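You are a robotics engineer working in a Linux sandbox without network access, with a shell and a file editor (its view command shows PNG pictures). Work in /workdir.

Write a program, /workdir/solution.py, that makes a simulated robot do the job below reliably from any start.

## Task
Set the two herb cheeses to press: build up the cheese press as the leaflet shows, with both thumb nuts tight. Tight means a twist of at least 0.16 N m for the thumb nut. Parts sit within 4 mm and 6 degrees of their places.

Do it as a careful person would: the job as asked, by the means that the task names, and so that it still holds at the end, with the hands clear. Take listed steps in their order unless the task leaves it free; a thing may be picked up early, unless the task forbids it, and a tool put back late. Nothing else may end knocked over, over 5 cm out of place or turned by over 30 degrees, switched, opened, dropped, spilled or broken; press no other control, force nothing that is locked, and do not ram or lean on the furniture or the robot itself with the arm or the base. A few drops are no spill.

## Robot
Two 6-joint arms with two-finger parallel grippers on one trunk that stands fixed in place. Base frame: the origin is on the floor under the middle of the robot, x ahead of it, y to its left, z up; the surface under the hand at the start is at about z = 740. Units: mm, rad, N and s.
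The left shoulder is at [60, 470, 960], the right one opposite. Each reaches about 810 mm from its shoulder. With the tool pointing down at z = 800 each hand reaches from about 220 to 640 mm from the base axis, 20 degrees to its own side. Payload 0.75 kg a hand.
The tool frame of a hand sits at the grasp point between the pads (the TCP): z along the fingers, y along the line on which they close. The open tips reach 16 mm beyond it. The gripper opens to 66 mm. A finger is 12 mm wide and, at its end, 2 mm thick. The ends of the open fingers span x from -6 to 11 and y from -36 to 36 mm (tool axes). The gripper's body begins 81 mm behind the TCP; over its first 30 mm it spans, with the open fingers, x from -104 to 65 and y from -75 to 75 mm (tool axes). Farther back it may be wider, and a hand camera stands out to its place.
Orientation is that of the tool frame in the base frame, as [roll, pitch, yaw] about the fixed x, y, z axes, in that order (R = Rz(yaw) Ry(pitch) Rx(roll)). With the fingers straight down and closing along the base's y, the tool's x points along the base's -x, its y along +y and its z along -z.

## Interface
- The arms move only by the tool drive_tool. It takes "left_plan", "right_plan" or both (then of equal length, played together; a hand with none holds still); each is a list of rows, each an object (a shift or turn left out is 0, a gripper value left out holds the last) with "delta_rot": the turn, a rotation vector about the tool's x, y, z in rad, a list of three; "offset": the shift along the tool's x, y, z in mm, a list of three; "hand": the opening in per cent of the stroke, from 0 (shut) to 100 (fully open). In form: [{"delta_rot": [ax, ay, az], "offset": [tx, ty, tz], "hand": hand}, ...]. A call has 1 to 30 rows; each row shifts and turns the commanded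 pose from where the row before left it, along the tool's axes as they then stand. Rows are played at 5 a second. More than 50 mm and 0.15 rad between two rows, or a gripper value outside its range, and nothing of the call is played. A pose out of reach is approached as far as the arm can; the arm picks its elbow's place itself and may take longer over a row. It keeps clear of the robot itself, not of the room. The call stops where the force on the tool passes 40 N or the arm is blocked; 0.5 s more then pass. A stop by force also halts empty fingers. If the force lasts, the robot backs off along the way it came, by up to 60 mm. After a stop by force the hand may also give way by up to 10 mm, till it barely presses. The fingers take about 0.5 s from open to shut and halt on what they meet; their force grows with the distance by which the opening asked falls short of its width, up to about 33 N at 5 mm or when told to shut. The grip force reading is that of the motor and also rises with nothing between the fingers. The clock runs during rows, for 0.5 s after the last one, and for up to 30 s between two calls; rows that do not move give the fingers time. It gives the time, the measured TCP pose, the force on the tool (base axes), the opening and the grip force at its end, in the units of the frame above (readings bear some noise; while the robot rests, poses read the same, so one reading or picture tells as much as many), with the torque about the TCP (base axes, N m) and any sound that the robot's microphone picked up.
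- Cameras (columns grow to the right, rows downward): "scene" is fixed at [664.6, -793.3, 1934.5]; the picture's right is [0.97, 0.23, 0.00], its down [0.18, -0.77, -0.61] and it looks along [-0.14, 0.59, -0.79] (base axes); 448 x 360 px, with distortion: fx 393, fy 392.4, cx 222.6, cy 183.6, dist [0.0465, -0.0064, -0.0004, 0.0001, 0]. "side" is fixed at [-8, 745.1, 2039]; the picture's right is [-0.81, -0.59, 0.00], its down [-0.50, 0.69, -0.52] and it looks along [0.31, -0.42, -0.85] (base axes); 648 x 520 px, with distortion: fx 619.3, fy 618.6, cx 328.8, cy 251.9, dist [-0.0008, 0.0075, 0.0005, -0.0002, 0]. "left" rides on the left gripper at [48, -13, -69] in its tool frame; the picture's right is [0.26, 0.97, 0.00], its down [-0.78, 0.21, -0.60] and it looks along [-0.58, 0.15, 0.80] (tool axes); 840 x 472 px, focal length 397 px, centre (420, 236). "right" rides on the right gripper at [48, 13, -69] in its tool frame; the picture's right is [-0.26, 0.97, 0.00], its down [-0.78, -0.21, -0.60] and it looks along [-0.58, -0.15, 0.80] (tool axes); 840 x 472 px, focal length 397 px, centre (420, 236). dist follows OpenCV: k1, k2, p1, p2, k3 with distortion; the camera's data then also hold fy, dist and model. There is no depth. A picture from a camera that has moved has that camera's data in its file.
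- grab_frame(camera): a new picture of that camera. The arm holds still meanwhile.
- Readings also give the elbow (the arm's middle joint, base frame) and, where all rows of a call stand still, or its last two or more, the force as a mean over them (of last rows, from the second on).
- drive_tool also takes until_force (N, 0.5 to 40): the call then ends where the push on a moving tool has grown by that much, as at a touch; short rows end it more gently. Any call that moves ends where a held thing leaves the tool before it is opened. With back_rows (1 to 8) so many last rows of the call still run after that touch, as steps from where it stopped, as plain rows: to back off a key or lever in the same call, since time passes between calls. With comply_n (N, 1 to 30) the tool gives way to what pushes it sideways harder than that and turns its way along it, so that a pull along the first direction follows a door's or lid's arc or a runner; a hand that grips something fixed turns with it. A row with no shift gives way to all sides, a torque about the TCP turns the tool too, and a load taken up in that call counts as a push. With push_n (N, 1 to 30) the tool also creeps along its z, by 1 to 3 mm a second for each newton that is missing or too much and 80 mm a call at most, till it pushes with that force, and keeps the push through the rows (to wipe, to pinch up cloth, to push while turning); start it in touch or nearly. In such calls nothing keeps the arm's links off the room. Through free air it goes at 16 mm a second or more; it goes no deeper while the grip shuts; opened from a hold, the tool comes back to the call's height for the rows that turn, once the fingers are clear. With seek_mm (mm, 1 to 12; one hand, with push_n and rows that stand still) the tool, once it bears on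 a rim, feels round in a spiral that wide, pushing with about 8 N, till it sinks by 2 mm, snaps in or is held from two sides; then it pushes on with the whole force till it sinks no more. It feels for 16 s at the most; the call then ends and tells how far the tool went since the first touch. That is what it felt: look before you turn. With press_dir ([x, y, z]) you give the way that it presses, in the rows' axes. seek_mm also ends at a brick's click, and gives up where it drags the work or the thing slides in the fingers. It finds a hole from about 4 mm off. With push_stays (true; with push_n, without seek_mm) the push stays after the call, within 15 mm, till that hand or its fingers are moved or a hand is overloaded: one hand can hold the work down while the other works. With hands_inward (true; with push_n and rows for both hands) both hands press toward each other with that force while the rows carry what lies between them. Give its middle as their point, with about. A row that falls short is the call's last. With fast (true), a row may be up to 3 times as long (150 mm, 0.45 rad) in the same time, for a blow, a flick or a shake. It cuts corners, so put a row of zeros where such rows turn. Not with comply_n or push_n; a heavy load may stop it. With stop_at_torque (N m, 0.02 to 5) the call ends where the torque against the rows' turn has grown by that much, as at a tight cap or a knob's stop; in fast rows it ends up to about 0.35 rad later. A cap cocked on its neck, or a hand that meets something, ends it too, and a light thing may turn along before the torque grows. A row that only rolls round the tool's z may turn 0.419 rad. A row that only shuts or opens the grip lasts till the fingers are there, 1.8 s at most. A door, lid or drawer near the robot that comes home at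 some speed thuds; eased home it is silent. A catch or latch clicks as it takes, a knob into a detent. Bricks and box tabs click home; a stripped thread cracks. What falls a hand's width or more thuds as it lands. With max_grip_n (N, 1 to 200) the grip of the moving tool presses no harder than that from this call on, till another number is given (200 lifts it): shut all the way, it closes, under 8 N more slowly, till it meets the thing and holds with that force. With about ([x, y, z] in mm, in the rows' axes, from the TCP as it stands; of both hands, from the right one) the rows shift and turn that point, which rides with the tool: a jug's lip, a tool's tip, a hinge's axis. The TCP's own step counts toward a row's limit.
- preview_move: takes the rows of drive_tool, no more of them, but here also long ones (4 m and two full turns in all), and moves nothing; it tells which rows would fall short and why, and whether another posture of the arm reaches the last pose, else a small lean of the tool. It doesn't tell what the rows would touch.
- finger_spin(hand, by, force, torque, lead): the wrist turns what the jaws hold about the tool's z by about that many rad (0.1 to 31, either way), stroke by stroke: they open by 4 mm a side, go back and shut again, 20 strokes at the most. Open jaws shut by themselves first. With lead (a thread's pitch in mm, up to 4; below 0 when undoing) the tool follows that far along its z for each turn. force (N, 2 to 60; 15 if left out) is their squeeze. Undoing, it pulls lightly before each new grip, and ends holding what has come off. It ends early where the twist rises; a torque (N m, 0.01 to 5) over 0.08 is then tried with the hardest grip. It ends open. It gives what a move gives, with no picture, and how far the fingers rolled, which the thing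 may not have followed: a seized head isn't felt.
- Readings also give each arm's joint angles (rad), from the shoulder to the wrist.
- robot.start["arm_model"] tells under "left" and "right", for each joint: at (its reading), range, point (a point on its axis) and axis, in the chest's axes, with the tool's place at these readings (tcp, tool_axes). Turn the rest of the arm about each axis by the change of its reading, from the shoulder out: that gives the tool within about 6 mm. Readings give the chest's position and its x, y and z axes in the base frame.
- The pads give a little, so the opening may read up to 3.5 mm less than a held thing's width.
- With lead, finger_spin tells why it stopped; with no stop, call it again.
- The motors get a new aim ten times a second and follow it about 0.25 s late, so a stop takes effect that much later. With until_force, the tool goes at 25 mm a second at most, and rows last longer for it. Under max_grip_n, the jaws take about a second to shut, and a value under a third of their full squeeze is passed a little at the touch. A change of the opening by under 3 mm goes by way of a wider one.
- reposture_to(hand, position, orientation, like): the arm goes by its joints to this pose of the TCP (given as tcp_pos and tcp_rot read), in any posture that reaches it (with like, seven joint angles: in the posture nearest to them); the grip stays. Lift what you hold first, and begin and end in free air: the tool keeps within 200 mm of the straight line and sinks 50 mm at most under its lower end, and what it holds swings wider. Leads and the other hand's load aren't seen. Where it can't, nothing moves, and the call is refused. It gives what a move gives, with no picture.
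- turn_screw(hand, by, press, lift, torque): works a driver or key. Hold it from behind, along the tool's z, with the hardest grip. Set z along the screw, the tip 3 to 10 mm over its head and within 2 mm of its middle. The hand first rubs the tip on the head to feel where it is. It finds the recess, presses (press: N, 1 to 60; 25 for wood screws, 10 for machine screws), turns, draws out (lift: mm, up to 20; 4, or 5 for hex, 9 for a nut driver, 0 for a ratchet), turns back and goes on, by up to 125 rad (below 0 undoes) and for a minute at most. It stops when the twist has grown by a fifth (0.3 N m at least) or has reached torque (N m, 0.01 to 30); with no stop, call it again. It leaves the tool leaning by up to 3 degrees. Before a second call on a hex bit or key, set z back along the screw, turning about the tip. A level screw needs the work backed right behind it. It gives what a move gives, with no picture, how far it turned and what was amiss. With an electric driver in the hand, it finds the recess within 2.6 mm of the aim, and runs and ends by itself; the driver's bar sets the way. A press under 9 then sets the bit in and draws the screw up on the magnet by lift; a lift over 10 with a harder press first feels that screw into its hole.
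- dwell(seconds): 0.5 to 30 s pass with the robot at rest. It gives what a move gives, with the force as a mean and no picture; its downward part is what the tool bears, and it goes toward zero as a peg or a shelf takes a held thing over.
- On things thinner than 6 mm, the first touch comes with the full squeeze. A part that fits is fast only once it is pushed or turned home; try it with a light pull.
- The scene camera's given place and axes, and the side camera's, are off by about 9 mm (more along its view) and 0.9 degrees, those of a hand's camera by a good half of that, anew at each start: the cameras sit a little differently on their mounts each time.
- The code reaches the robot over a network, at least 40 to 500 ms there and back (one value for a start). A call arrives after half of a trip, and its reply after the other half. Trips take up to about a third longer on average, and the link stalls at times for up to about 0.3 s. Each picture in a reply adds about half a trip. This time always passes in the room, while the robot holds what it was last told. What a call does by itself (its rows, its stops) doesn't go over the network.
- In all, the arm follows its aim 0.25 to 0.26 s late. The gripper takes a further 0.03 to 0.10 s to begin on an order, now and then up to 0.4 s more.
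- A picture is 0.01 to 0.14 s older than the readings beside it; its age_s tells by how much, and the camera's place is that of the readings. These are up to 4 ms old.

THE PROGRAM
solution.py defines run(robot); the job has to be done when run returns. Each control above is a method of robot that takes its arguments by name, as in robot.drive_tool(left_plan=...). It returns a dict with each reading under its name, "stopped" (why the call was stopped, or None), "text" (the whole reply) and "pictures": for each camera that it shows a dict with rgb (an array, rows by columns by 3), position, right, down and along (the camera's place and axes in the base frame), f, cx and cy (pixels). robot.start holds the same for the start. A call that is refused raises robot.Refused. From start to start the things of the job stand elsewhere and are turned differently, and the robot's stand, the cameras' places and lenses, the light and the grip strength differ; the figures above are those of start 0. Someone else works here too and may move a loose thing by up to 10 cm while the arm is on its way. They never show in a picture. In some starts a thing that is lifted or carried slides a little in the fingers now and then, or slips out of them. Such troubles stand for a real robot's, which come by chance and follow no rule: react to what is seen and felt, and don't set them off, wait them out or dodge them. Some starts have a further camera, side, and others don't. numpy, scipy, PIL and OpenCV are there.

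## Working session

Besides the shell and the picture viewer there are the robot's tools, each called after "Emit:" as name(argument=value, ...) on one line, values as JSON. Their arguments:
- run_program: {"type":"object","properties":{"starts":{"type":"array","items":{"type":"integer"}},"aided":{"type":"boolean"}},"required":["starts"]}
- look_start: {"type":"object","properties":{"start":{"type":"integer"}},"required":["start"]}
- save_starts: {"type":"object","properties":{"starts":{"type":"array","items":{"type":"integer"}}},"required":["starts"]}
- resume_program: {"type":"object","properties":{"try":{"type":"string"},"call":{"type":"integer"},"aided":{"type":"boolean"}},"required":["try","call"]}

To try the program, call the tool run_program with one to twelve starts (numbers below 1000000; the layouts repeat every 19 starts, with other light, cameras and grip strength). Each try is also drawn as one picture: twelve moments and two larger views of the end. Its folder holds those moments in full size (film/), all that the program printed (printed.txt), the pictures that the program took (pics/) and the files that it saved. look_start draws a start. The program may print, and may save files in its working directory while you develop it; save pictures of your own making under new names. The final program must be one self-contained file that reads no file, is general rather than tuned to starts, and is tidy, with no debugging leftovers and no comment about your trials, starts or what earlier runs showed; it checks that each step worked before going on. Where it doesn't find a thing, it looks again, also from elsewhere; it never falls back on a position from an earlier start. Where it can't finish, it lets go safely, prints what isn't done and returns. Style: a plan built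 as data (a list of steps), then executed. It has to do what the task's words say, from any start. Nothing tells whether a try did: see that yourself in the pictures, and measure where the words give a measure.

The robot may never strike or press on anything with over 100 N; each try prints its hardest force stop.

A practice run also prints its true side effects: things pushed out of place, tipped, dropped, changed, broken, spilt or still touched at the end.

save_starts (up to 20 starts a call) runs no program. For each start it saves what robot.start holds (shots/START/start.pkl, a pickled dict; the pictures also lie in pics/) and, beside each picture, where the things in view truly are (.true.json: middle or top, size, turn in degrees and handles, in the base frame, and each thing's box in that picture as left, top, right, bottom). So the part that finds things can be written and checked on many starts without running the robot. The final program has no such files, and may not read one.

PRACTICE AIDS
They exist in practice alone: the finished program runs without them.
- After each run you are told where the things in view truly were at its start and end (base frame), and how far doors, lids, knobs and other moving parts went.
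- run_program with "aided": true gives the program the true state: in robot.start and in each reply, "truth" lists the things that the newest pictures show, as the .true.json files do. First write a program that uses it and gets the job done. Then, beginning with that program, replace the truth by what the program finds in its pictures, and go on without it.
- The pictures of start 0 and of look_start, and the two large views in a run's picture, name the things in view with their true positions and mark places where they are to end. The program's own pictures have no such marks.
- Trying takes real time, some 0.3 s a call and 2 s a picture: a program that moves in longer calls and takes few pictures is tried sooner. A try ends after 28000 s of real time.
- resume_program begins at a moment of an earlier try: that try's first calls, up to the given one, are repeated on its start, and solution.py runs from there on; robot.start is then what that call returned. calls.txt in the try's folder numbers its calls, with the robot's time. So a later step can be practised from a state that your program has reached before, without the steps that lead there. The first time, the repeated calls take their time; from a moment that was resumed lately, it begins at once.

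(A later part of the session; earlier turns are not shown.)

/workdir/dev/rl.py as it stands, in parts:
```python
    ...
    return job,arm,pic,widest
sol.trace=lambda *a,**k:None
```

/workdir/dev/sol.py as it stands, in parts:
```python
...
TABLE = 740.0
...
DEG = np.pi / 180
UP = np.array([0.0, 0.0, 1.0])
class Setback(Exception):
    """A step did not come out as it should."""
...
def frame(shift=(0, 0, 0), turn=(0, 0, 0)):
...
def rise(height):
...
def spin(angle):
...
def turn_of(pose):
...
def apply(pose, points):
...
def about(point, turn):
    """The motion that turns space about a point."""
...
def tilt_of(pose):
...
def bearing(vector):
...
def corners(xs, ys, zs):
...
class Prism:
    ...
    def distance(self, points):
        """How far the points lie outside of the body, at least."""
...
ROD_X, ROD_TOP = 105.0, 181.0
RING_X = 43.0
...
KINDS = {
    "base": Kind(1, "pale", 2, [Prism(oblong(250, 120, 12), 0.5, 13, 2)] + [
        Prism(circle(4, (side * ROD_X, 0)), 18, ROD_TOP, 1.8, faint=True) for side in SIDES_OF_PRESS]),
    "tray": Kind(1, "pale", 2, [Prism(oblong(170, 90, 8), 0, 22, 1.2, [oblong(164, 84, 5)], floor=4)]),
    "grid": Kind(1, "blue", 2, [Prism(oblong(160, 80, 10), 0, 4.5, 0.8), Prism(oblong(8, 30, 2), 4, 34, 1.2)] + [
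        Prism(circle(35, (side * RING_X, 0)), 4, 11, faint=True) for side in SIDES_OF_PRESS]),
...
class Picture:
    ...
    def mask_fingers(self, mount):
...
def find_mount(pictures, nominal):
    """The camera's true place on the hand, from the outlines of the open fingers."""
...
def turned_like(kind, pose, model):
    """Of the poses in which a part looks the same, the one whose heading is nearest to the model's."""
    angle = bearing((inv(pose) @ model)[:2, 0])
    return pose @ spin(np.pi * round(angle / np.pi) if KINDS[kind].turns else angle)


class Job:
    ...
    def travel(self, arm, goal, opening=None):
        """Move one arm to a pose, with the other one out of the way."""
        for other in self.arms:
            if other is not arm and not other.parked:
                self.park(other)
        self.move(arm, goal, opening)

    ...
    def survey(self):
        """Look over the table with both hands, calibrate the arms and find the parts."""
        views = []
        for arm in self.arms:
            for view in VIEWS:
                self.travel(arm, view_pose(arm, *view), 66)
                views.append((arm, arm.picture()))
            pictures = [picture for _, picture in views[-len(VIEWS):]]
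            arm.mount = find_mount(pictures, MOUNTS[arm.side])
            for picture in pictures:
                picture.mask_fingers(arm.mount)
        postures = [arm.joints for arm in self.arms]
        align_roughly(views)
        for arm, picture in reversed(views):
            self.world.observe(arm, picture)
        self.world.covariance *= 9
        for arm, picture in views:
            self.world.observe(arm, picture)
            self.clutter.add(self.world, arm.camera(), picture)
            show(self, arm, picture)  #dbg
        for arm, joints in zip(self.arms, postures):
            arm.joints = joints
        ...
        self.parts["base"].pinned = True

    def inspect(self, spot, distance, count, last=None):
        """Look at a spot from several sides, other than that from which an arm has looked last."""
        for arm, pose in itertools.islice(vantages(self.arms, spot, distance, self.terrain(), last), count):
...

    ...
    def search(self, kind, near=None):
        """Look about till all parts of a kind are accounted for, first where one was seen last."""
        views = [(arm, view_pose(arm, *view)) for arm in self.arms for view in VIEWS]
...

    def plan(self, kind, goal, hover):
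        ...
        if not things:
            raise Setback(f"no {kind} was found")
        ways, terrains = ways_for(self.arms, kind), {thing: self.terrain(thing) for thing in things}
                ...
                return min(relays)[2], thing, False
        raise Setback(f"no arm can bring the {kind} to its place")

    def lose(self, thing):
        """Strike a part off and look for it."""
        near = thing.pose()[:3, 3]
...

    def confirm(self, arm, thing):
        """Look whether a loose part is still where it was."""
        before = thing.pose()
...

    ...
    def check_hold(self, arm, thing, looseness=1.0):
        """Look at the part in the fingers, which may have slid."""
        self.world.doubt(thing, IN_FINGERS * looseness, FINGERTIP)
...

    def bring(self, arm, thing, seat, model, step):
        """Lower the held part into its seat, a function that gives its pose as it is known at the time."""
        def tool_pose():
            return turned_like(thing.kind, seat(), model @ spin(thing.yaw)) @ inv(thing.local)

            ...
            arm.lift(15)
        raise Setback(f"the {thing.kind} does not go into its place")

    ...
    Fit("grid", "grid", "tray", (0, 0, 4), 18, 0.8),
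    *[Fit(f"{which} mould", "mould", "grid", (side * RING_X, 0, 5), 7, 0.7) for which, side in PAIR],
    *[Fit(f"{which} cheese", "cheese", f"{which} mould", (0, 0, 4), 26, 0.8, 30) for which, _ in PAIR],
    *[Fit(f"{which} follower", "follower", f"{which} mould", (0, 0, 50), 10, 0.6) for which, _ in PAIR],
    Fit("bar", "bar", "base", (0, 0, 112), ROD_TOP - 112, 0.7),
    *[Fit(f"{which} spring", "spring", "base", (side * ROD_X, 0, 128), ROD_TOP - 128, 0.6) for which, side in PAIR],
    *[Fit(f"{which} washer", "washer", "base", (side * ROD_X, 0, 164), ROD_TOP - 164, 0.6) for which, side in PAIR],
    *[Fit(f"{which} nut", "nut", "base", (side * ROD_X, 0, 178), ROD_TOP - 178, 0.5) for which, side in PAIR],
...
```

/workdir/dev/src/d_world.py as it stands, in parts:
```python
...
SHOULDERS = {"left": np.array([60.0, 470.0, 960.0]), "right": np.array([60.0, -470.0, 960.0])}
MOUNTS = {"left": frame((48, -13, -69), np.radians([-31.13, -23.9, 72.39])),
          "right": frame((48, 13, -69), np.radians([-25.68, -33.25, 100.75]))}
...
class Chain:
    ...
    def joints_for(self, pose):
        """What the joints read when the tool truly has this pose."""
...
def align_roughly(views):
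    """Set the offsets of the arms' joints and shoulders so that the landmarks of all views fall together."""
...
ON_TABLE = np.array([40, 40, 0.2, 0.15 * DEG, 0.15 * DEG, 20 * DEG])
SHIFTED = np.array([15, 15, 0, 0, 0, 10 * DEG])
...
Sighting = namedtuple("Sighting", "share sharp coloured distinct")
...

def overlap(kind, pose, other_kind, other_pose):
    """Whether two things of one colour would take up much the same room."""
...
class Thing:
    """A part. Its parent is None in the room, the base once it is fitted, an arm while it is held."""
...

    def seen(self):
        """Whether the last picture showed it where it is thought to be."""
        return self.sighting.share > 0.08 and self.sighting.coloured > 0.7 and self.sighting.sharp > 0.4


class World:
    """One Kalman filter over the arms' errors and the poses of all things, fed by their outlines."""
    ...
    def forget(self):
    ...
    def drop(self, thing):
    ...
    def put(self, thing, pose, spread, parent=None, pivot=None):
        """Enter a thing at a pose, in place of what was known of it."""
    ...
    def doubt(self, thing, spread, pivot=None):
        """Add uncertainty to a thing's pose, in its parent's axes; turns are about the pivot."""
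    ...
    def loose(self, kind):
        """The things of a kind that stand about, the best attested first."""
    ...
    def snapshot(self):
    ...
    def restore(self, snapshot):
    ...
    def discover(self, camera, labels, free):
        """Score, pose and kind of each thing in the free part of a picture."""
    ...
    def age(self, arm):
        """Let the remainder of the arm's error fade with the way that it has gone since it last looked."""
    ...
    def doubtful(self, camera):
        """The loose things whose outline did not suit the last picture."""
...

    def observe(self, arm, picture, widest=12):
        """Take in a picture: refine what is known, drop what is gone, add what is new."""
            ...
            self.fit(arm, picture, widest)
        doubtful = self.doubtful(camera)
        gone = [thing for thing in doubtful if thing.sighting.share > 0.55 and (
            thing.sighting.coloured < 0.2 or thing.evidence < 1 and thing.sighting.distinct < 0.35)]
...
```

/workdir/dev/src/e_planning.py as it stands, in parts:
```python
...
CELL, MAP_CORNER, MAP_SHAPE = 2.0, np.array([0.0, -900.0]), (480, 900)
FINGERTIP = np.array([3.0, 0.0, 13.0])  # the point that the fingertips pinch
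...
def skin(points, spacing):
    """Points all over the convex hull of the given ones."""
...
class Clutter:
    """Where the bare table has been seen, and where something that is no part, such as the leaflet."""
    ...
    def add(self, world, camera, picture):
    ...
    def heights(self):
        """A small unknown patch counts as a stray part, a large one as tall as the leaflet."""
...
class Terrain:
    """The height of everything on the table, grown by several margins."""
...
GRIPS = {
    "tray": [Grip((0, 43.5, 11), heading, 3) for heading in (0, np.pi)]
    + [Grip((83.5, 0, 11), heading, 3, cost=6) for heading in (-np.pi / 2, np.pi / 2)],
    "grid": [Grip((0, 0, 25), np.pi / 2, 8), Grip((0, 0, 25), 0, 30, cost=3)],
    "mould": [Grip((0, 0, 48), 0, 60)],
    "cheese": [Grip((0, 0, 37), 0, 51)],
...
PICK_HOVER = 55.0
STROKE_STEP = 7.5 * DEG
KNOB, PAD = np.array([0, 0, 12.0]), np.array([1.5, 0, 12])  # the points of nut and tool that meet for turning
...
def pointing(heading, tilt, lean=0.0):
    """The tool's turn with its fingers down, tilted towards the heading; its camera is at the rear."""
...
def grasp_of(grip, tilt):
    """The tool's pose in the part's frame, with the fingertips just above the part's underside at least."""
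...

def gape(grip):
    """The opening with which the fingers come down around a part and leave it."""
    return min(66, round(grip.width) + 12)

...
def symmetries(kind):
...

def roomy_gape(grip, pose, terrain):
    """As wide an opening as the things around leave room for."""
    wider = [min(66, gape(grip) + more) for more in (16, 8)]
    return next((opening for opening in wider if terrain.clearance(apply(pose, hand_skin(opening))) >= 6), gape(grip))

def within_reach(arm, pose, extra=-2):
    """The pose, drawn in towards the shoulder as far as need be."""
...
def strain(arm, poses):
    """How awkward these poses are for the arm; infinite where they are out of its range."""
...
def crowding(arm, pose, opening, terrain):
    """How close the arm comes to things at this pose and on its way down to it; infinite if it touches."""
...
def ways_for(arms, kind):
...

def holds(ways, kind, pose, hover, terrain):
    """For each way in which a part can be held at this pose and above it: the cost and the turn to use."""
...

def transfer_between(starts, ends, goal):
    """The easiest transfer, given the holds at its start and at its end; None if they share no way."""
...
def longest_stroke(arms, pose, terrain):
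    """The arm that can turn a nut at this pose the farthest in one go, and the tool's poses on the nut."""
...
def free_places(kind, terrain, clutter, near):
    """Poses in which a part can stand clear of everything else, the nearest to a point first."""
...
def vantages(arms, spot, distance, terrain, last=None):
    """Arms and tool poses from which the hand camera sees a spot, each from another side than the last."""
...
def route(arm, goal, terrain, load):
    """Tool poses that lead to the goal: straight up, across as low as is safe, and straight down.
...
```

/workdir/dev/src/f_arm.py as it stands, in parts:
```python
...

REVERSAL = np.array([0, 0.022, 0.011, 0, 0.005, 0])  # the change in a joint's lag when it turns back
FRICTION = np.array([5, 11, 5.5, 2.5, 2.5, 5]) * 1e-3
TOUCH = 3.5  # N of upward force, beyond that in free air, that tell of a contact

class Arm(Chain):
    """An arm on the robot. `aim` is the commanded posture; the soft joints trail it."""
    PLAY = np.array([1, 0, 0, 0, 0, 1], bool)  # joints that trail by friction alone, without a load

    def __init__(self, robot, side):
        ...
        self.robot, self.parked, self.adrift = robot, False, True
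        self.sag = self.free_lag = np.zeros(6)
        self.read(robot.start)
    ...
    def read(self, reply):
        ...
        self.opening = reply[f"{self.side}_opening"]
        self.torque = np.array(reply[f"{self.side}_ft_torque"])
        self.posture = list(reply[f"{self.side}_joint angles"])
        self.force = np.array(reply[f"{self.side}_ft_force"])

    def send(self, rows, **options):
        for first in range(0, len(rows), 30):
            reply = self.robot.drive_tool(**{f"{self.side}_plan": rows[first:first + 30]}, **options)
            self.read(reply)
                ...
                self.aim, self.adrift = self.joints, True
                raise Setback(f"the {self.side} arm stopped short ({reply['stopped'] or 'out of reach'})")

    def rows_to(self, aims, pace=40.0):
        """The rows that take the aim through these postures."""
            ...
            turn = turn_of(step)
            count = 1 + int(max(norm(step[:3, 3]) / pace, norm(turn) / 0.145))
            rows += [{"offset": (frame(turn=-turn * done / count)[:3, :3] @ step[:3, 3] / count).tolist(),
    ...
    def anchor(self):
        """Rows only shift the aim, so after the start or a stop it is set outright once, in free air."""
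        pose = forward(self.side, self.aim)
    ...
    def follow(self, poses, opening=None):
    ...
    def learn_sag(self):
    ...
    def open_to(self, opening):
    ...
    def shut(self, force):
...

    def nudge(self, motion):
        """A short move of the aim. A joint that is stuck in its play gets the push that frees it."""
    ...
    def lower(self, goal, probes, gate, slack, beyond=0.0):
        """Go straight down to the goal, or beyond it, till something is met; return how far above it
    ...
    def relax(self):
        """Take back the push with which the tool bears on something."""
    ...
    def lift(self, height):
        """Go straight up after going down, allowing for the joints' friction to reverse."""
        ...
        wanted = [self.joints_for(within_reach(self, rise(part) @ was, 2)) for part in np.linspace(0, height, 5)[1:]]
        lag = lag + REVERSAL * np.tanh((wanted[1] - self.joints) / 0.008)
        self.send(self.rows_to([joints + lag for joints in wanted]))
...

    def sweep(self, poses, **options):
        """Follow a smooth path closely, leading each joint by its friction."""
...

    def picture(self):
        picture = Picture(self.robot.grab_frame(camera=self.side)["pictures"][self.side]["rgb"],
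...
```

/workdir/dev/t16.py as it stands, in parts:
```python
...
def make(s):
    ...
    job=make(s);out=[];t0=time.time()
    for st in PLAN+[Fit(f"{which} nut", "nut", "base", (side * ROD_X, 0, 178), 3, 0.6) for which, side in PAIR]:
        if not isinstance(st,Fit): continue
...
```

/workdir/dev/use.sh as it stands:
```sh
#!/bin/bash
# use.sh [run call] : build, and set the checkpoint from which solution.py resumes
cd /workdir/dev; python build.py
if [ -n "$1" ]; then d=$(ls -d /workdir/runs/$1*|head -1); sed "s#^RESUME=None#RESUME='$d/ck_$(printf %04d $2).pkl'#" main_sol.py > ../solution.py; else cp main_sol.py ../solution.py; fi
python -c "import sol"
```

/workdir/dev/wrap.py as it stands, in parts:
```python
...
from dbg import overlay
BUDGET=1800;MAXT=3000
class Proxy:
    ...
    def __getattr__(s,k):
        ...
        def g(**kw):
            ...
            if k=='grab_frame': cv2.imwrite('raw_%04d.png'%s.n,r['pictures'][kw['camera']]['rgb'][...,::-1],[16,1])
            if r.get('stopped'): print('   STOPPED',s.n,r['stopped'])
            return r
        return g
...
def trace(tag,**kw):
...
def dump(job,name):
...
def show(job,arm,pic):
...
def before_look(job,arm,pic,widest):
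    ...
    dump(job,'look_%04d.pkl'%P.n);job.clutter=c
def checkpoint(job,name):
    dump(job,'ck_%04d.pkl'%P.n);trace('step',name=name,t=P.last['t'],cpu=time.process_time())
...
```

```bash
cd /workdir/dev; export OMP_NUM_THREADS=1; cp -r src src_bak1; python - <<'E'
p='src/f_arm.py';s=open(p).read()
s=s.replace('''REVERSAL = np.array([0, 0.022, 0.011, 0, 0.005, 0])  # the change in a joint's lag when it turns back
FRICTION = np.array([5, 11, 5.5, 2.5, 2.5, 5]) * 1e-3
''','''FRICTION = np.array([5, 11, 5.5, 8, 2.5, 5]) / 1000  # how far a turning joint trails its aim
''')
s=s.replace("    PLAY = np.array([1, 0, 0, 0, 0, 1], bool)  # joints that trail by friction alone, without a load\n",
"    PLAY = np.array([1, 0, 0, 0, 0, 1], bool)  # joints that trail by friction alone, without a load\n")
s=s.replace("self.sag = self.free_lag = np.zeros(6)","self.sag = self.free_lag = self.droop = np.zeros(6)")
s=s.replace('''        self.torque = np.array(reply[f"{self.side}_ft_torque"])
''','''        self.twist = reply[f"{self.side}_ft_torque"][2]
''')
s=s.replace('''    def send(self, rows, **options):
''','''    def send(self, rows, **options):
        """Play rows, and tell whether they ended at the torque that was asked for."""
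''')
s=s.replace('''                raise Setback(f"the {self.side} arm stopped short ({reply['stopped'] or 'out of reach'})")
''','''                if "torque grew" in str(reply["stopped"]):
                    return True
                raise Setback(f"the {self.side} arm stopped short ({reply['stopped'] or 'out of reach'})")
        return False
''')
s=s.replace("def rows_to(self, aims, pace=40.0):","def rows_to(self, aims, pace=40.0, swing=0.145):").replace("norm(turn) / 0.145))","norm(turn) / swing))")
s=s.replace('"""Rows only shift the aim, so after the start or a stop it is set outright once, in free air."""','"""Rows only shift the aim, which drifts and is reset by stops; this sets it outright, in free air."""')
s=s.replace("lag = lag + REVERSAL * np.tanh((wanted[1] - self.joints) / 0.008)","lag = lag + 2 * FRICTION * (0, 1, 1, 0, 1, 0) * np.tanh((wanted[1] - self.joints) / 0.008)")
i=s.index('    def sweep(');j=s.index('    def picture(self)')
s=s[:i]+'''    def learn_droop(self):
        """After going down: the joints' lag without the part that is due to friction."""
        came = np.tanh((self.joints - self.joints_for(rise(12) @ self.pose())) / 0.004)
        self.droop = np.where(self.PLAY, 0, self.aim - self.joints - FRICTION * came)

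    def sweep(self, poses, swing=0.145, **options):
        """Follow a smooth path closely, leading each joint by its friction."""
        wanted = np.array([self.joints_for(pose) for pose in poses])
        leads = FRICTION * np.tanh(np.diff(wanted, axis=0) / 0.004)
        return self.send(self.rows_to(wanted[1:] + self.droop + leads, swing=swing), **options)

    def sweep_to(self, poses):
        """Follow a path with open fingers, and bring the pads to within a few millimetres of its end."""
        self.sweep(poses)
        for _ in range(4):
            if norm(apply(self.pose(), PAD) - apply(poses[-1], PAD)) < 2.8:
                return
            lack = 0.7 * (self.joints_for(poses[-1]) - self.joints)
            self.droop = self.droop + 0.7 * lack
            self.send(self.rows_to([self.aim + lack]))
        raise Setback(f"the {self.side} hand does not settle around the nut")

    def wring(self, centre, enough):
        """Turn clockwise by small steps till the twist reads enough or the pads slip off; return the reading."""
        start = apply(self.pose(), PAD)
        for _ in range(14):
            self.nudge(about(centre, -2 * DEG * UP))
            trace("wring", twist=self.twist, slid=apply(self.pose(), PAD) - start)  #dbg
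            if self.twist > enough or norm(apply(self.pose(), PAD) - start) > 4:
                break
        return self.twist

'''+s[j:]
open(p,'w').write(s)

p='src/d_world.py';s=open(p).read()
i=s.index('    def observe(self')
j=s.index('        doubtful = self.doubtful(camera)\n        gone')
s=s[:i]+'''    def second_guess(self, arm, picture, before, suspects, change, merit, widest):
        """Fit again from the state before, with a change to the suspects. Return that state with the
        change made to those things whose merit it raises, and whether there are any."""
        was = {thing: merit(thing.sighting) for thing in suspects}
        self.restore(before)
        for thing in suspects:
            change(thing)
        self.fit(arm, picture, widest)
        bettered = [thing for thing in suspects if merit(thing.sighting) > was[thing] + 0.1]
        self.restore(before)
        for thing in bettered:
            change(thing)
        return self.snapshot(), bool(bettered)

    def observe(self, arm, picture, widest=12):
        """Take in a picture: refine what is known, drop what is gone, add what is new."""
        arm.joints = picture.joints
        self.age(arm)
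        knobs = [thing for thing in self.things if thing.kind == "nut" and norm((thing.pose() - arm.camera())[:3, 3]) < 280]
        for knob in knobs:
            self.doubt(knob, np.r_[0, 0, 0, 6 * DEG * knob.local[:3, 2]])
        before = self.snapshot()
        self.fit(arm, picture, widest)
        camera = arm.camera()
        knobs = [knob for knob in knobs if knob.sighting.share > 0.2 and knob.sighting.sharp < 0.6]
        if knobs:
            before, _ = self.second_guess(arm, picture, before, knobs, Thing.turn_half_a_lobe,
                                          lambda sighting: sighting.sharp, widest)
            self.fit(arm, picture, widest)
        if self.doubtful(camera):
            before, shifted = self.second_guess(arm, picture, before, self.doubtful(camera),
                                                lambda thing: self.doubt(thing, SHIFTED),
                                                lambda sighting: max(sighting.distinct, 0.6), 36)
            widest = 36 if shifted else widest
            self.fit(arm, picture, widest)
'''+s[j:]
s=s.rstrip('\n')+'''

    def review(self, views, thing, widest):
        """Fit earlier pictures again; return the sightings of one thing in them."""
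        postures, sightings = [arm.joints for arm in self.arms], []
        for arm, picture in views:
            arm.joints = picture.joints
            self.age(arm)
            self.fit(arm, picture, widest)
            sightings.append(thing.sighting)
        for arm, joints in zip(self.arms, postures):
            arm.joints = joints
        return sightings
'''
s=s.replace('''    def seen(self):
        """Whether the last picture showed it where it is thought to be."""
        return self.sighting.share > 0.08 and self.sighting.coloured > 0.7 and self.sighting.sharp > 0.4
''','''    def turn_half_a_lobe(self):
        self.local = self.local @ spin(np.pi / 8)

    def seen(self):
        """Whether the last picture showed it where it is thought to be."""
        return self.sighting.share > 0.08 and self.sighting.coloured > 0.6 and self.sighting.sharp > 0.35
''')
s=s.replace('''def overlap(kind''','''def pooled(sightings):
    """Several sightings as one, each weighted by its share."""
    table = np.array(sightings, float)
    return Sighting(table[:, 0].sum(), *(table[:, 0] @ table[:, 1:] / max(table[:, 0].sum(), 1e-9)))


def overlap(kind''')
open(p,'w').write(s)
E
cat > src/g_job.py <<'E'


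# ---------------------------------------------------------------------------- the job

# Views of the table from an arm: its swing towards the middle, the tool's distance from the shoulder
# and its height, and the hand's turn and tilt in degrees.
VIEWS = [(-8, 290, 1080, 0, -15), (14, 290, 1080, 0, -15), (36, 290, 1080, 0, -15), (58, 330, 1080, 0, -15),
         (40, 400, 1010, 0, 15), (20, 450, 1020, 75, 0), (35, 430, 1020, -85, 10), (5, 400, 1010, 0, 15)]
PARKED = (-10, 260, 1040, 0, 0)

# How far a part may be from where it is thought to be, as shifts and turns.
IN_FINGERS = np.array([2.5, 0.4, 2.5, 1.5 * DEG, 5 * DEG, 2 * DEG])
SEATED = np.array([1, 1, 0.8, 0.5 * DEG, 0.5 * DEG, 1 * DEG])
AMISS = np.array([4, 4, 5, 5 * DEG, 5 * DEG, 3 * DEG])
JOSTLED = np.array([0.6, 0.6, 0, 0, 0, 0.3 * DEG])

TIPS = corners((3,), (-30, 30), (16,))
PITCH, NUT_HOME, NUT_GAPE = 1.25, 171.0, 50
TIGHT = 0.16 + 0.07  # N m beyond the free-running twist: what is asked, and a margin for the reading
ATTEMPTS = 8


def view_pose(arm, swing, distance, height, turn, tilt):
    inward = 1 if arm.side == "right" else -1
    spot = SHOULDERS[arm.side] * (1, 1, 0) + apply(spin(inward * swing * DEG), (distance, 0, height))
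    return frame(spot) @ pointing(inward * (swing + turn) * DEG, tilt * DEG)


def turned_like(kind, pose, model):
    """Of the poses in which a part looks the same, the one whose heading is nearest to the model's."""
    angle = bearing((inv(pose) @ model)[:2, 0])
    return pose @ spin(np.pi * round(angle / np.pi) if KINDS[kind].turns else angle)


def in_place(thing, seat):
    error = inv(turned_like(thing.kind, seat, thing.pose())) @ thing.pose()
    return norm(error[:2, 3]) < 3.5 and error[2, 3] < 3.5 and norm(turn_of(error)) < 8 * DEG


class Job:
    def __init__(self, robot):
        self.arms = [Arm(robot, side) for side in SHOULDERS]
        self.world, self.clutter = World(self.arms), Clutter()
        self.parts = {}

    # ------------------------------------------------------------------------ moving and looking

    def terrain(self, *without):
        if not self.parts:
            return Terrain([], np.full(MAP_SHAPE, ROD_TOP, np.float32))
        return Terrain([thing for thing in self.world.things if thing not in without and thing.parent not in self.arms],
                       self.clutter.heights())

    def held_by(self, arm):
        return next((thing for thing in self.world.things if thing.parent is arm), None)

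    def travel(self, arm, goal, opening=None):
        """Move one arm to a pose, with the other one out of the way."""
        for other in self.arms:
            if other is not arm and not other.parked:
                self.park(other)
        self.move(arm, goal, opening)

    def move(self, arm, goal, opening=None):
        thing = self.held_by(arm)
        load = np.zeros((0, 3)) if thing is None else apply(
            thing.local, np.vstack([skin(prism.vertices, 12) for prism in thing.prisms]))
        arm.parked = False
        if arm.adrift:
            arm.follow([within_reach(arm, rise(50) @ arm.pose())])
            arm.anchor()
        arm.follow(route(arm, goal, self.terrain(), load), opening)
        arm.learn_sag()

    def park(self, arm):
        self.move(arm, view_pose(arm, *PARKED))
        arm.parked = True

    def look(self, arm, widest=12):
        picture = arm.picture()
        picture.mask_fingers(arm.mount)
        before_look(self, arm, picture, widest)  #dbg
        self.world.observe(arm, picture, widest)
        self.clutter.add(self.world, arm.camera(), picture)
        show(self, arm, picture)  #dbg
        return arm, picture

    def inspect(self, spot, distance, count, last=None):
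        """Look at a spot from several sides, other than that from which an arm has looked last."""
        views = []
        for arm, pose in itertools.islice(vantages(self.arms, spot, distance, self.terrain(), last), count):
            self.travel(arm, pose, 66)
            views.append(self.look(arm))
        return views

    def survey(self):
        """Look over the table with both hands, calibrate the arms and find the parts."""
        self.parts.clear()
        self.world.forget()
        views = []
        for arm in self.arms:
            for view in VIEWS:
                self.travel(arm, view_pose(arm, *view), 66)
                views.append((arm, arm.picture()))
            pictures = [picture for _, picture in views[-len(VIEWS):]]
            arm.mount = find_mount(pictures, MOUNTS[arm.side])
            for picture in pictures:
                picture.mask_fingers(arm.mount)
        postures = [arm.joints for arm in self.arms]
        align_roughly(views)
        for arm, picture in reversed(views):
            self.world.observe(arm, picture)
        self.world.covariance *= 9
        for arm, picture in views:
            self.world.observe(arm, picture)
            self.clutter.add(self.world, arm.camera(), picture)
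            show(self, arm, picture)  #dbg
        for arm, joints in zip(self.arms, postures):
            arm.joints = joints
        if not self.world.loose("base"):
            raise Setback("the press's base was not found")
        base = self.parts["base"] = self.world.loose("base")[0]
        base.pinned = True
        self.inspect(base.pose()[:3, 3] + 40 * UP, 320, 3)
        return True

    def press_seen(self):
        """Whether the last picture agrees with where the press is thought to stand."""
        sighting = pooled([part.sighting for part in self.parts.values()])
        return sighting.share < 0.15 or sighting.sharp > 0.33

    def find_press(self):
        """Look at the press from above, and enter it anew if it has been moved."""
        base = self.parts["base"]
        for arm, pose in itertools.islice(vantages(self.arms, base.pose()[:3, 3], 430, self.terrain()), 5):
            self.travel(arm, pose, 66)
            self.world.doubt(base, 4 * JOSTLED)
            _, picture = self.look(arm, 26)
            if base.seen() and self.press_seen():
                return
            unexplained = self.world.unexplained(arm.camera(), picture, [])
            for _, found, kind in self.world.discover(arm.camera(), *unexplained):
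                if kind == "base":
                    for other in self.world.things[:]:
                        if other.parent is None and not other.pinned and base.prisms[0].distance(
                                apply(inv(found), other.pose()[:3, 3])) < 5:
                            self.world.drop(other)
                    self.world.put(base, turned_like(kind, found, base.pose()), ON_TABLE)
                    self.world.fit(arm, picture, 26)
        raise Setback("the press was not found again")

    def to_fit(self, kind):
        return KINDS[kind].count - sum(part.kind == kind for part in self.parts.values())

    def search(self, kind, near=None):
        """Look about till all parts of a kind are accounted for, first where one was seen last."""
        views = [(arm, view_pose(arm, *view)) for arm in self.arms for view in VIEWS]
        if near is not None:
            views = [*itertools.islice(vantages(self.arms, near, 360, self.terrain()), 4), *views]
        for arm, pose in views:
            if len(self.world.loose(kind)) >= self.to_fit(kind):
                break
            self.travel(arm, pose, 66)
            self.look(arm)

    def lose(self, thing):
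        """Strike a part off and look for it."""
        near = thing.pose()[:3, 3]
        if thing in self.world.things:
            self.world.drop(thing)
        self.search(thing.kind, np.r_[near[:2], TABLE])

    # ------------------------------------------------------------------------ picking and placing

    def plan(self, kind, goal, hover):
        """How to take the next part, which one, and whether it goes straight to the goal. It goes by
        way of a place on the table if no arm can do it in one go."""
        if not self.world.loose(kind):
            self.search(kind)
        things = self.world.loose(kind)[:self.to_fit(kind)]
        if not things:
            raise Setback(f"no {kind} was found")
        ways, terrains = ways_for(self.arms, kind), {thing: self.terrain(thing) for thing in things}
        ends = holds(ways, kind, goal, hover, terrains[things[0]])
        starts = {thing: holds(ways, kind, thing.pose(), PICK_HOVER, terrains[thing]) for thing in things}
        plans = [(transfer_between(starts[thing], ends, goal), thing) for thing in things]
        if any(transfer for transfer, _ in plans):
            return *min((plan for plan in plans if plan[0]), key=lambda plan: plan[0].cost), True
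        self.dbg = ends, starts  #dbg
        for thing in things if ends else ():
            relays = []
            for place in free_places(kind, terrains[thing], self.clutter, goal[:3, 3]) if starts[thing] else ():
                first = transfer_between(starts[thing], holds(starts[thing], kind, place, PICK_HOVER, terrains[thing]), place)
                second = first and transfer_between(holds(ends, kind, place, PICK_HOVER, terrains[thing]), ends, goal)
                if second:
                    relays.append((first.cost + second.cost, len(relays), first))
                if len(relays) == 8:
                    break
            if relays:
                return min(relays)[2], thing, False
        self.inspect(things[0].pose()[:3, 3], 330, 2)
        raise Setback(f"no arm can bring the {kind} to its place")

    def confirm(self, arm, thing):
        """Look whether a loose part is still where it was."""
        before = thing.pose()
        self.world.doubt(thing, (2, 2, 0, 0, 0, 1 * DEG))
        self.look(arm, 26)
        trace("hover", sighting=thing.sighting, moved=(thing.pose() - before)[:3, 3])  #dbg
        if not (thing in self.world.things and thing.seen()):
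            self.lose(thing)
            raise Setback(f"the {thing.kind} is not where it was")
        if norm((thing.pose() - before)[:3, 3]) > 10:
            raise Setback(f"the {thing.kind} has been moved")

    def take(self, thing, transfer):
        arm, grip, planned = transfer.arm, transfer.grip, thing.pose()
        tips = TIPS * (1, grip.width / 60, 1)
        gate = max(prism.high for prism in thing.prisms) - apply(transfer.grasp, TIPS)[:, 2].min() + 6

        def target():
            return turned_like(thing.kind, thing.pose(), planned) @ transfer.grasp

        self.travel(arm, rise(PICK_HOVER) @ target(), 66)
        arm.anchor()
        self.confirm(arm, thing)
        arm.open_to(roomy_gape(grip.width, target(), self.terrain(thing)))
        arm.lower(rise(gate + 4) @ target(), tips, 0, 2)
        self.confirm(arm, thing)
        if arm.lower(target(), tips, gate, 1) < 2.5:
            arm.shut(12 if thing.kind == "cheese" else 200)
            trace("shut", opening=arm.opening)  #dbg
            if arm.grips(grip.width):
                aside = apply(inv(arm.pose()) @ target(), FINGERTIP)[1]
                self.world.put(thing, frame(-aside * arm.pose()[:3, 1]) @ thing.pose(), IN_FINGERS * 0.3, arm, FINGERTIP)
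                arm.transfer = transfer
                return arm.lift(25)
        arm.open_to(gape(grip.width))
        arm.lift(40)
        self.lose(thing)
        raise Setback(f"the fingers missed the {thing.kind}")

    def check_hold(self, arm, thing, looseness):
        """Look at the part in the fingers, which may have slid."""
        if not arm.grips(arm.transfer.grip.width):
            raise Setback(f"the {thing.kind} has left the fingers")
        self.world.doubt(thing, IN_FINGERS * looseness, FINGERTIP)
        self.look(arm, 36)
        trace("held", sighting=thing.sighting, at=thing.local[:3, 3], axis=thing.local[:3, 2],  #dbg
              press=pooled([part.sighting for part in self.parts.values()]))  #dbg
        for _ in range(0 if thing.seen() else 2):
            self.world.doubt(thing, IN_FINGERS * 3, FINGERTIP)
            self.look(arm, 36)
            if thing.seen():
                break

    def stance(self, arm, thing, pose, hover):
        """The easiest pose of the tool that gives the held part this pose, or None."""
        tools = pose @ symmetries(thing.kind) @ inv(thing.local)
        cost, number = easiest(arm, tools, hover, gape(arm.transfer.grip.width), self.terrain())
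        return tools[number] if cost < np.inf else None

    def bring(self, arm, thing, seat, model, entry, slack, beyond):
        """Lower the held part into its seat, a function that gives its pose as it is known at the time.
        The tool keeps the heading of the model pose."""
        def tool_pose():
            return turned_like(thing.kind, seat(), model @ thing.local) @ inv(thing.local)

        for _ in range(4):
            self.travel(arm, rise(entry + 35) @ tool_pose())
            self.check_hold(arm, thing, 1)
            if norm(turn_of(inv(model) @ tool_pose())) > 8 * DEG:
                model = self.stance(arm, thing, seat(), entry + 35)
                if model is None:
                    raise Setback(f"the {thing.kind} has turned too far in the fingers")
                continue
            if not self.press_seen():
                raise Setback("the press is not where it was")
            probes = apply(thing.local, thing.prisms[0].rim[::8] * 0.85)
            arm.lower(rise(entry + 9) @ tool_pose(), probes, 0, 2)
            self.check_hold(arm, thing, 0.3)
            short = arm.lower(tool_pose(), probes, entry + 5, slack, beyond)
            self.check_hold(arm, thing, 0.4)
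            for _ in range(2):
                if 3.5 < short < entry - 6:
                    arm.lift(6)
                    short = arm.lower(tool_pose(), probes, short + 3, 1.2, beyond)
                    self.check_hold(arm, thing, 0.4)
            trace("placed", short=short, error=(inv(seat()) @ thing.pose())[:3, 3], tilt=tilt_of(thing.pose()) / DEG)  #dbg
            if in_place(thing, seat()):
                return
            arm.lift(15)
            self.world.doubt(self.parts["base"], 3 * JOSTLED)
        raise Setback(f"the {thing.kind} does not go into its place")

    def let_go(self, arm, thing, support, parent):
        """Open the fingers and draw back; the part is taken to settle straight down on its support's level."""
        near = inv(support) @ thing.pose()
        arm.relax()
        arm.open_to(roomy_gape(arm.transfer.grip.width, arm.pose(), self.terrain()))
        self.world.put(thing, support @ frame(near[:3, 3] * (1, 1, 0), UP * bearing(near[:2, 0])), SEATED, parent)
        arm.lift(30)
        self.move(arm, within_reach(arm, rise(45) @ arm.pose()), 66)

    def set_down(self, arm, thing, tool):
        place = frame((tool @ thing.local)[:3, 3] * (1, 1, 0) + UP * TABLE, UP * bearing((tool @ thing.local)[:2, 0]))
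        self.bring(arm, thing, lambda: place, tool, 0, 3, 3)
        self.let_go(arm, thing, place, None)
        self.look(arm)

    def check_seat(self, arm, thing, seat):
        """Look at a part from above and from the side. It counts as seated unless it is not there, or a
        pose outside of its place suits the pictures better."""
        start = self.world.snapshot()
        views = [self.look(arm), *self.inspect(apply(seat(), thing.prisms[0].middle), 260, 1, arm)]
        hoped = self.world.snapshot()
        self.world.restore(start)
        seated = pooled(self.world.review(views, thing, 12))
        self.world.restore(start)
        self.world.doubt(thing, AMISS)
        amiss = pooled(self.world.review(views, thing, 26))
        trace("seat", seated=seated, amiss=amiss, error=(inv(seat()) @ thing.pose())[:3, 3], tilt=tilt_of(thing.pose()) / DEG)  #dbg
        if amiss.sharp < max(seated.sharp + 0.12, 0.45):
            self.world.restore(hoped)
            if seated.share > 0.1 and (seated.coloured < 0.5 or seated.sharp < 0.2):
                self.lose(thing)
                raise Setback(f"the {thing.kind} did not stay in the press")
        elif not in_place(thing, seat()) or tilt_of(thing.pose()) > 4 * DEG:
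            self.world.put(thing, thing.pose(), SEATED)
            raise Setback(f"the {thing.kind} sits askew")

    def fit(self, kind, name, support, place, entry, slack, drop=0):
        """Put a part at a place on its support, and tell whether it is there yet. The part begins to
        engage at `entry` above the pose in which it is let go, lined up to within `slack`, and then
        slides down by `drop`."""
        def seat():
            return self.parts[support].pose() @ frame(place)

        transfer, thing, direct = self.plan(kind, seat() @ rise(drop), entry + 35)
        trace("plan", arm=transfer.arm.side, cost=transfer.cost, direct=direct,  #dbg
              tilt=180 - tilt_of(transfer.grasp) / DEG, at=thing.pose()[:3, 3])  #dbg
        arm, tool = transfer.arm, transfer.goal @ transfer.grasp
        self.take(thing, transfer)
        if not direct:
            self.set_down(arm, thing, tool)
            return False
        self.world.doubt(self.parts[support], JOSTLED)
        self.bring(arm, thing, lambda: seat() @ rise(drop), tool, entry, slack, 0 if drop else 3)
        self.let_go(arm, thing, seat(), self.parts["base"])
        self.check_seat(arm, thing, seat)
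        self.parts[name] = thing
        return True

    # ------------------------------------------------------------------------ screwing

    def straddle(self, arm, nut, grasps):
        """Look at a nut and lower the open fingers around it, midway in the stroke; return the stroke's poses."""
        self.travel(arm, within_reach(arm, rise(45) @ frame(nut.pose()[:3, 3]) @ grasps[len(grasps) // 2]), 66)
        arm.anchor()
        self.world.doubt(self.parts["base"], JOSTLED)
        self.world.doubt(nut, (0, 0, 1.5, 0, 0, 10 * DEG))
        self.look(arm, 18)
        trace("nut", sighting=nut.sighting, at=nut.local[:3, 3])  #dbg
        if nut.sighting.coloured < 0.5:
            raise Setback("the nut is not seen on its rod")
        tools = frame(nut.pose()[:3, 3]) @ grasps
        arm.open_to(NUT_GAPE)
        if arm.lower(tools[len(tools) // 2], TIPS * (1, 0.5, 1), 18, 1.5) > 3:
            raise Setback("the fingers do not get around the nut")
        arm.learn_droop()
        return tools

    def grip_nut(self, arm):
        arm.shut(200)
        if not arm.grips(GRIPS["nut"][0].width):
            raise Setback("the fingers missed the nut")

    def run_down(self, arm, nut, tools, twists):
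        """Screw a nut down by about one and a half turns, and tell whether it has come to a stop.
        The twists that are read while it runs free are added to the list."""
        angle = (len(tools) - 1) * STROKE_STEP
        sink, back = PITCH * angle / (2 * np.pi), tools[len(tools) // 2::-1]
        pressed = np.array([rise(-depth) for depth in np.linspace(1.5, 1.5 + sink, len(tools))])
        for _ in range(1 + int(8 / angle)):
            arm.sweep_to(back)
            self.grip_nut(arm)
            nearly_home = nut.local[2, 3] - sink < NUT_HOME + 1.8
            stopped = arm.sweep(pressed @ tools, 0.05 if nearly_home else 0.145, stop_at_torque=0.14)
            trace("stroke", stopped=stopped, twist=arm.twist, force=arm.force, off=apply(arm.pose(), PAD) - apply(nut.pose(), KNOB))  #dbg
            if not stopped:
                twists.append(arm.twist)
                nut.local = nut.local @ rise(-sink) @ spin(-angle)
            arm.open_to(NUT_GAPE)
            if stopped:
                break
            tools = rise(-sink) @ tools
            back = tools[::-1]
        return stopped

    def tighten(self, name):
        """Run a nut down to its washer, then twist it till the wrist's torque shows that it is tight."""
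        nut, twists, stopped = self.parts[name], [], False
        on_rod = [part for part in self.parts.values() if norm((part.pose() - nut.pose())[:2, 3]) < 6]
        arm, grasps = longest_stroke(self.arms, frame(nut.pose()[:3, 3]), self.terrain(*on_rod))
        trace("arc", arm=arm.side, n=len(grasps), tilt=180 - tilt_of(grasps[0]) / DEG)  #dbg
        for _ in range(9):
            tools = self.straddle(arm, nut, grasps)
            if not stopped or nut.local[2, 3] > NUT_HOME + 2.5:
                stopped = self.run_down(arm, nut, tools, twists)
                continue
            enough = np.median([0.1, *twists]) + TIGHT
            arm.sweep_to(tools[len(tools) // 2:max(len(tools) // 2 - 3, 0):-1])
            self.grip_nut(arm)
            twist, stopped = arm.wring(nut.pose()[:3, 3], enough), False
            arm.open_to(NUT_GAPE)
            if twist > enough:
                print(f"The {name} is tight: {twist - enough + TIGHT:.2f} N m beyond its free run.")
                return True
        raise Setback(f"the {name} does not get tight")

    # ------------------------------------------------------------------------ setbacks

    def free_hands(self):
        """Set a part that is still held down on a free spot, and look for one that has been lost."""
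        for arm in self.arms:
            thing = self.held_by(arm)
            if thing is None:
                if arm.opening < 36:
                    arm.open_to(round(arm.opening) + 14)
            elif not arm.grips(arm.transfer.grip.width):
                self.lose(thing)
            else:
                places = free_places(thing.kind, self.terrain(), self.clutter, thing.pose()[:3, 3])
                stances = (self.stance(arm, thing, place, PICK_HOVER) for place in places)
                tool = next((tool for tool in stances if tool is not None), None)
                if tool is None:
                    raise Setback(f"there is no spot on which to set the {thing.kind} down")
                self.set_down(arm, thing, tool)

    def recover(self):
        self.free_hands()
        if self.parts and not self.press_seen():
            self.find_press()

    def clear_away(self):
        self.free_hands()
        for arm in self.arms:
            if not arm.parked:
                self.park(arm)


Step = namedtuple("Step", "title action details")


def fit(name, support, place, entry, slack, drop=0):
    return Step(f"fit the {name}", Job.fit, (name.split()[-1], name, support, place, entry, slack, drop))


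def on_rod(name, side, height, slack):
    return fit(name, "base", (side * ROD_X, 0, height), ROD_TOP - height, slack)


PAIR = (("first", -1), ("second", 1))
PLAN = [
    Step("find the parts", Job.survey, ()),
    fit("tray", "base", (0, 0, 13), 12, 0.8),
    fit("grid", "tray", (0, 0, 4), 18, 0.8),
    *[fit(f"{which} mould", "grid", (side * RING_X, 0, 5), 7, 0.7) for which, side in PAIR],
    *[fit(f"{which} cheese", f"{which} mould", (0, 0, 4), 26, 0.8, drop=30) for which, _ in PAIR],
    *[fit(f"{which} follower", f"{which} mould", (0, 0, 50), 10, 0.6) for which, _ in PAIR],
    on_rod("bar", 0, 112, 0.7),
    *[on_rod(f"{which} spring", side, 128, 0.6) for which, side in PAIR],
    *[on_rod(f"{which} washer", side, 164, 0.6) for which, side in PAIR],
    *[on_rod(f"{which} nut", side, 178, 0.5) for which, side in PAIR],
    *[Step(f"tighten the {which} nut", Job.tighten, (f"{which} nut",)) for which, _ in PAIR],
]


def persevere(job, step, setbacks):
    """Try a step till it has worked, clearing up after each setback; tell whether it has."""
    upset = False
    for _ in range(ATTEMPTS):
        try:
            if upset:
                job.recover()
            upset = False
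            if step.action(job, *step.details):
                return True
        except setbacks as setback:
            print(f"Setback while trying to {step.title}: {setback}")
            trace("SETBACK", why=str(setback))  #dbg
            upset = True
    return False


def run(robot):
    job, setbacks = Job(robot), (Setback, robot.Refused, np.linalg.LinAlgError)
    to_do = list(PLAN)
    job, to_do = resume(job, to_do)  #dbg
    while to_do and persevere(job, to_do[0], setbacks):
        to_do.pop(0)
        checkpoint(job, to_do)  #dbg
    if not persevere(job, Step("clear the hands", Job.clear_away, ()), setbacks):
        print("The hands could not be cleared.")
    print("Not done: " + "; ".join(step.title for step in to_do) if to_do else "The cheeses are set to press.")
E
python - <<'E'
p='/workdir/dev/src/g_job.py';s=open(p).read()
s=s.replace('''                self.park(arm)


Step''','''                self.park(arm)
        return True


Step''')
open(p,'w').write(s)
p='/workdir/dev/src/f_arm.py';s=open(p).read()
s=s.replace('''    def nudge(self''','''    def grips(self, width):
        return max(width - 4.5, 0.8) < self.opening < width + 3

    def nudge(self''')
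s=s.replace("        self.sag = self.free_lag = self.droop = np.zeros(6)\n","        self.sag = self.free_lag = self.droop = np.zeros(6)\n        self.transfer = None\n")
open(p,'w').write(s)
p='/workdir/dev/src/e_planning.py';s=open(p).read()
s=s.replace('''def gape(grip):
    """The opening with which the fingers come down around a part and leave it."""
    return min(66, round(grip.width) + 12)''','''def gape(width):
    """The opening with which the fingers come down around a part and leave it."""
    return min(66, round(width) + 12)''')
s=s.replace('''def roomy_gape(grip, pose''','''def roomy_gape(width, pose''').replace("gape(grip) + more","gape(width) + more").replace(">= 6), gape(grip))",">= 6), gape(width))")
i=s.index('def holds(');j=s.index('def transfer_between')
s=s[:i]+'''def easiest(arm, tools, hover, opening, terrain):
    """The cost and the number of the easiest of some tool poses, each reached from above."""
    strains = strain(arm, np.vstack([tools, rise(hover) @ tools])).reshape(2, -1).max(0)
    best = (np.inf, 0)
    for number in np.argsort(strains):
        if strains[number] + 1 >= best[0]:
            break
        best = min(best, (strains[number] + crowding(arm, tools[number], opening, terrain), number))
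    return best


def holds(ways, kind, pose, hover, terrain):
    """For each way in which a part can be held at this pose: the cost and the turn to use."""
    found = {way: easiest(way.arm, pose @ symmetries(kind) @ grasp_of(way.grip, way.tilt), hover,
                          gape(way.grip.width), terrain) for way in ways}
    return {way: (cost, symmetries(kind)[number]) for way, (cost, number) in found.items() if cost < np.inf}


'''+s[j:]
open(p,'w').write(s)
E
cat > main_sol.py <<'E'
import sys
sys.path.insert(0,'/workdir/dev')
import wrap,sol,traceback
RESUME=None
def run(robot):
    P=wrap.setup(robot,RESUME)
    try: sol.run(P)
    except BaseException:
        traceback.print_exc(file=sys.stdout);wrap.dump(wrap.JOB,'fail.pkl')
E
python - <<'E'
p='/workdir/dev/wrap.py';s=open(p).read()
i=s.index('def checkpoint')
s=s[:i]+'''def checkpoint(job,todo):
    dump(job,'ck_%04d.pkl'%P.n);trace('step',name=todo[0].title if todo else 'end',t=P.last['t'],cpu=time.process_time(),wall=time.time()-P.t0)
VERBOSE=False;JOB=None
def setup(robot,ck=None):
    global P,LOG
    LOG=open('trace.txt','w')
    n,old=pickle.load(open(ck,'rb')) if ck else (0,None)
    P=Proxy(robot,n)
    def resume(job,todo):
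        global JOB
        JOB=job=old or job
        if old:
            for a in job.arms: a.robot=P;a.droop=np.zeros(6)
            for t in job.world.things: t.prisms=sol.KINDS[t.kind].prisms
            todo=[s for s in todo[1:] if s.title.replace('fit the ','') not in job.parts]
        return job,todo
    sol.trace,sol.show,sol.checkpoint,sol.before_look,sol.resume=trace,show,checkpoint,before_look,resume
    return P
'''
s=s.replace("            if r.get('stopped'): print('   STOPPED',s.n,r['stopped'])\n","            if r.get('stopped'): trace('STOPPED',why=r['stopped'][:90])\n            for l in r.get('text','').split('\\n'):\n                if 'sound' in l or 'heard' in l: trace('SOUND',l=l[:100])\n")
s=s.replace("BUDGET=1800;MAXT=3000","BUDGET=1700;MAXT=4200")
open(p,'w').write(s)
E
./use.sh 025 703; cat t16.py
```

```text
# offline planning over the saved layouts
from dbg import *
import sys,json,sol
class Fake:
    def __init__(s,r): s.start=r
def layout(s):
    T={}
    for f in glob.glob(f'/workdir/shots/{s}/pics/*.true.json'):
        j=json.load(open(f));j=j if isinstance(j,list) else j.get('things',j)
        for t in j: T[(t['name'],*t['centre'])]=t
    return list(T.values())
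def make(s):
    job=Job(Fake(pickle.load(open(f'/workdir/shots/{s}/start.pkl','rb'))))
    for t in layout(s):
        k=t['name'].split()[-1]
        if k in KINDS:
            th=Thing(k);job.world.put(th,truthpose(t),SEATED)
    try: job.clutter=pickle.load(open(f'/tmp/cl{s}.pkl','rb'))
    except Exception:
        S=Clutter.SPOTS;job.clutter.foreign=(S[:,0]>705)&(abs(S[:,1])<215);job.clutter.bare=~job.clutter.foreign&(abs(S[:,1])<600)&(S[:,0]>170)&(S[:,0]<860)
    job.parts['base']=job.world.loose('base')[0]
    return job
if __name__=='__main__':
  for s in sys.argv[1:]:
    job=make(s);out=[];t0=time.time()
    for st in PLAN+[Fit(f"{which} nut", "nut", "base", (side * ROD_X, 0, 178), 3, 0.6) for which, side in PAIR]:
        if not isinstance(st,Fit): continue
        seat=job.parts[st.support].pose()@frame(st.place)@rise(st.drop)
        while 1:
            try: tr,th,direct=job.plan(st.kind,seat,st.entry+35)
            except Setback as e:
                out.append(st.kind[:3]+(':FAIL(%d,%s)'%(len(job.dbg[0]),[len(v) for v in job.dbg[1].values()]) if 'arm' in str(e) else ':none'));L=job.world.loose(st.kind);th=L[0] if L else Thing(st.kind);break
            out.append('%s:%s%d%s/%.0f%s'%(st.kind[:3],tr.arm.side[0].upper(),round(180-tilt_of(tr.grasp)/DEG),'*' if tr.grip.cost else '',tr.cost,'' if direct else '>'))
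            if direct: break
            job.world.put(th,tr.goal,SEATED)
        job.world.put(th,seat@rise(-st.drop),SEATED,job.parts['base']);job.parts[st.name]=th
    print(s,'%.0fs'%(time.time()-t0),*out,flush=True)
```

```bash
cd /workdir/dev; export OMP_NUM_THREADS=1; python - <<'E'
p='t16.py';s=open(p).read()
i=s.index("if __name__")
s=s[:i]+'''sol.trace=lambda *a,**k:None
Job.inspect=Job.search=lambda *a,**k:None
def walk(s,stop=None):
    job=make(s);out=[];t0=time.time()
    for st in PLAN:
        if st.action is Job.tighten:
            nut=job.parts[st.details[0]];on=[p for p in job.parts.values() if norm((p.pose()-nut.pose())[:2,3])<6]
            a,g=longest_stroke(job.arms,frame(nut.pose()[:3,3]),job.terrain(*on));out.append('arc:%s%d/%d'%(a.side[0].upper(),round(180-tilt_of(g[0])/DEG),len(g)) if len(g) else 'arc:FAIL')
        if st.action is not Job.fit: continue
        kind,name,support,place,entry,slack,drop=st.details
        if name==stop: return job,st
        seat=job.parts[support].pose()@frame(place)@rise(drop)
        for _ in range(5):
            try: tr,th,direct=job.plan(kind,seat,entry+35)
            except Setback as e:
                L=job.world.loose(kind);th=L[0] if L else Thing(kind)
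                out.append(kind[:3]+(':FAIL(%d,%s)@%d,%d'%(len(job.dbg[0]),[len(v) for v in job.dbg[1].values()],*th.pose()[:2,3]) if 'arm' in str(e) else ':none'));break
            out.append('%s:%s%d%s/%.0f%s'%(kind[:3],tr.arm.side[0].upper(),round(180-tilt_of(tr.grasp)/DEG),'*' if tr.grip.cost else '',tr.cost,'' if direct else '>'))
            if direct: break
            job.world.put(th,tr.goal,SEATED)
        job.world.put(th,seat@rise(-drop),SEATED,job.parts['base']);job.parts[name]=th
    print(s,'%.0fs'%(time.time()-t0),*out,flush=True)
if __name__=='__main__':
  for s in sys.argv[1:]: walk(s)
'''
open(p,'w').write(s)
E
ls /tmp/cl*.pkl; nohup timeout 1500 python t16.py $(seq 0 18) > t16.out 2>&1 &
sleep 1
```

```text
/tmp/cl0.pkl
/tmp/cl10.pkl
/tmp/cl12.pkl
/tmp/cl14.pkl
/tmp/cl15.pkl
/tmp/cl16.pkl
/tmp/cl3.pkl
/tmp/cl4.pkl
/tmp/cl7.pkl
```

Emit:
resume_program(try="025_start8", call=703)

```text
start 8: the program ran to its end; ended at 2139 s after 374 calls; force stops 0; side effects: none; picture: runs/030_start8/film.png
truly, at the start (base frame, mm): cheese press base middle [373.0, -13.0, 830.0], turned 47.0 degrees; whey tray middle [359.0, 313.0, 751.0], turned 4.0 degrees; draining grid middle [600.0, 244.0, 757.0], turned 16.0 degrees; pressing bar middle [671.0, -429.0, 748.0], turned -173.0 degrees; cheese mould middle [373.0, 441.0, 770.0], turned -70.0 degrees; herb cheese middle [492.0, -454.0, 763.0], turned -14.0 degrees; wooden follower middle [557.0, -176.0, 760.0], turned -84.0 degrees; press spring middle [534.0, -237.0, 758.0], turned 129.0 degrees; brass washer middle [535.0, -561.0, 743.0], turned 26.0 degrees; cheese mould middle [607.0, 397.0, 770.0], turned -58.0 degrees; herb cheese middle [605.0, -537.0, 763.0], turned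 178.0 degrees; wooden follower middle [613.0, -76.0, 760.0], turned -156.0 degrees; press spring middle [574.0, -343.0, 758.0], turned 113.0 degrees; brass washer middle [348.0, -349.0, 743.0], turned -177.0 degrees; thumb nut middle [297.0, -468.0, 749.0], turned 162.0 degrees; thumb nut middle [608.0, -255.0, 749.0], turned 62.0 degrees
truly, at the end (base frame, mm): cheese press base middle [373.0, -13.0, 830.0], turned 48.0 degrees; whey tray middle [373.0, -14.0, 764.0], turned -132.0 degrees; draining grid middle [374.0, -14.0, 774.0], turned 49.0 degrees; pressing bar middle [373.0, -13.0, 860.0], turned -132.0 degrees; cheese mould middle [403.0, 18.0, 792.0], turned -62.0 degrees; herb cheese middle [403.0, 18.0, 789.0], turned -86.0 degrees; wooden follower middle [348.0, -45.0, 832.0], turned 49.0 degrees; press spring middle [442.0, 65.0, 886.0], turned 64.0 degrees; cheese mould middle [347.0, -45.0, 792.0], turned -134.0 degrees; wooden follower middle [404.0, 17.0, 832.0], turned -130.0 degrees; press spring middle [302.0, -91.0, 886.0], turned 163.0 degrees; brass washer middle [443.0, 64.0, 907.0], turned 36.0 degrees; thumb nut middle [302.0, -91.0, 920.0], turned -148.0 degrees; thumb nut middle [443.0, 65.0, 920.0], turned 46.0 degrees; lollipop middle [360.0, 765.0, 780.0], turned -90.0 degrees; cheese slate middle [450.0, -290.0, 744.0], turned -90.0 degrees
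The first nut is tight: 0.24 N m beyond its free run.
Setback while trying to tighten the second nut: the left hand does not settle around the nut
The second nut is tight: 0.46 N m beyond its free run.
The cheeses are set to press.
```

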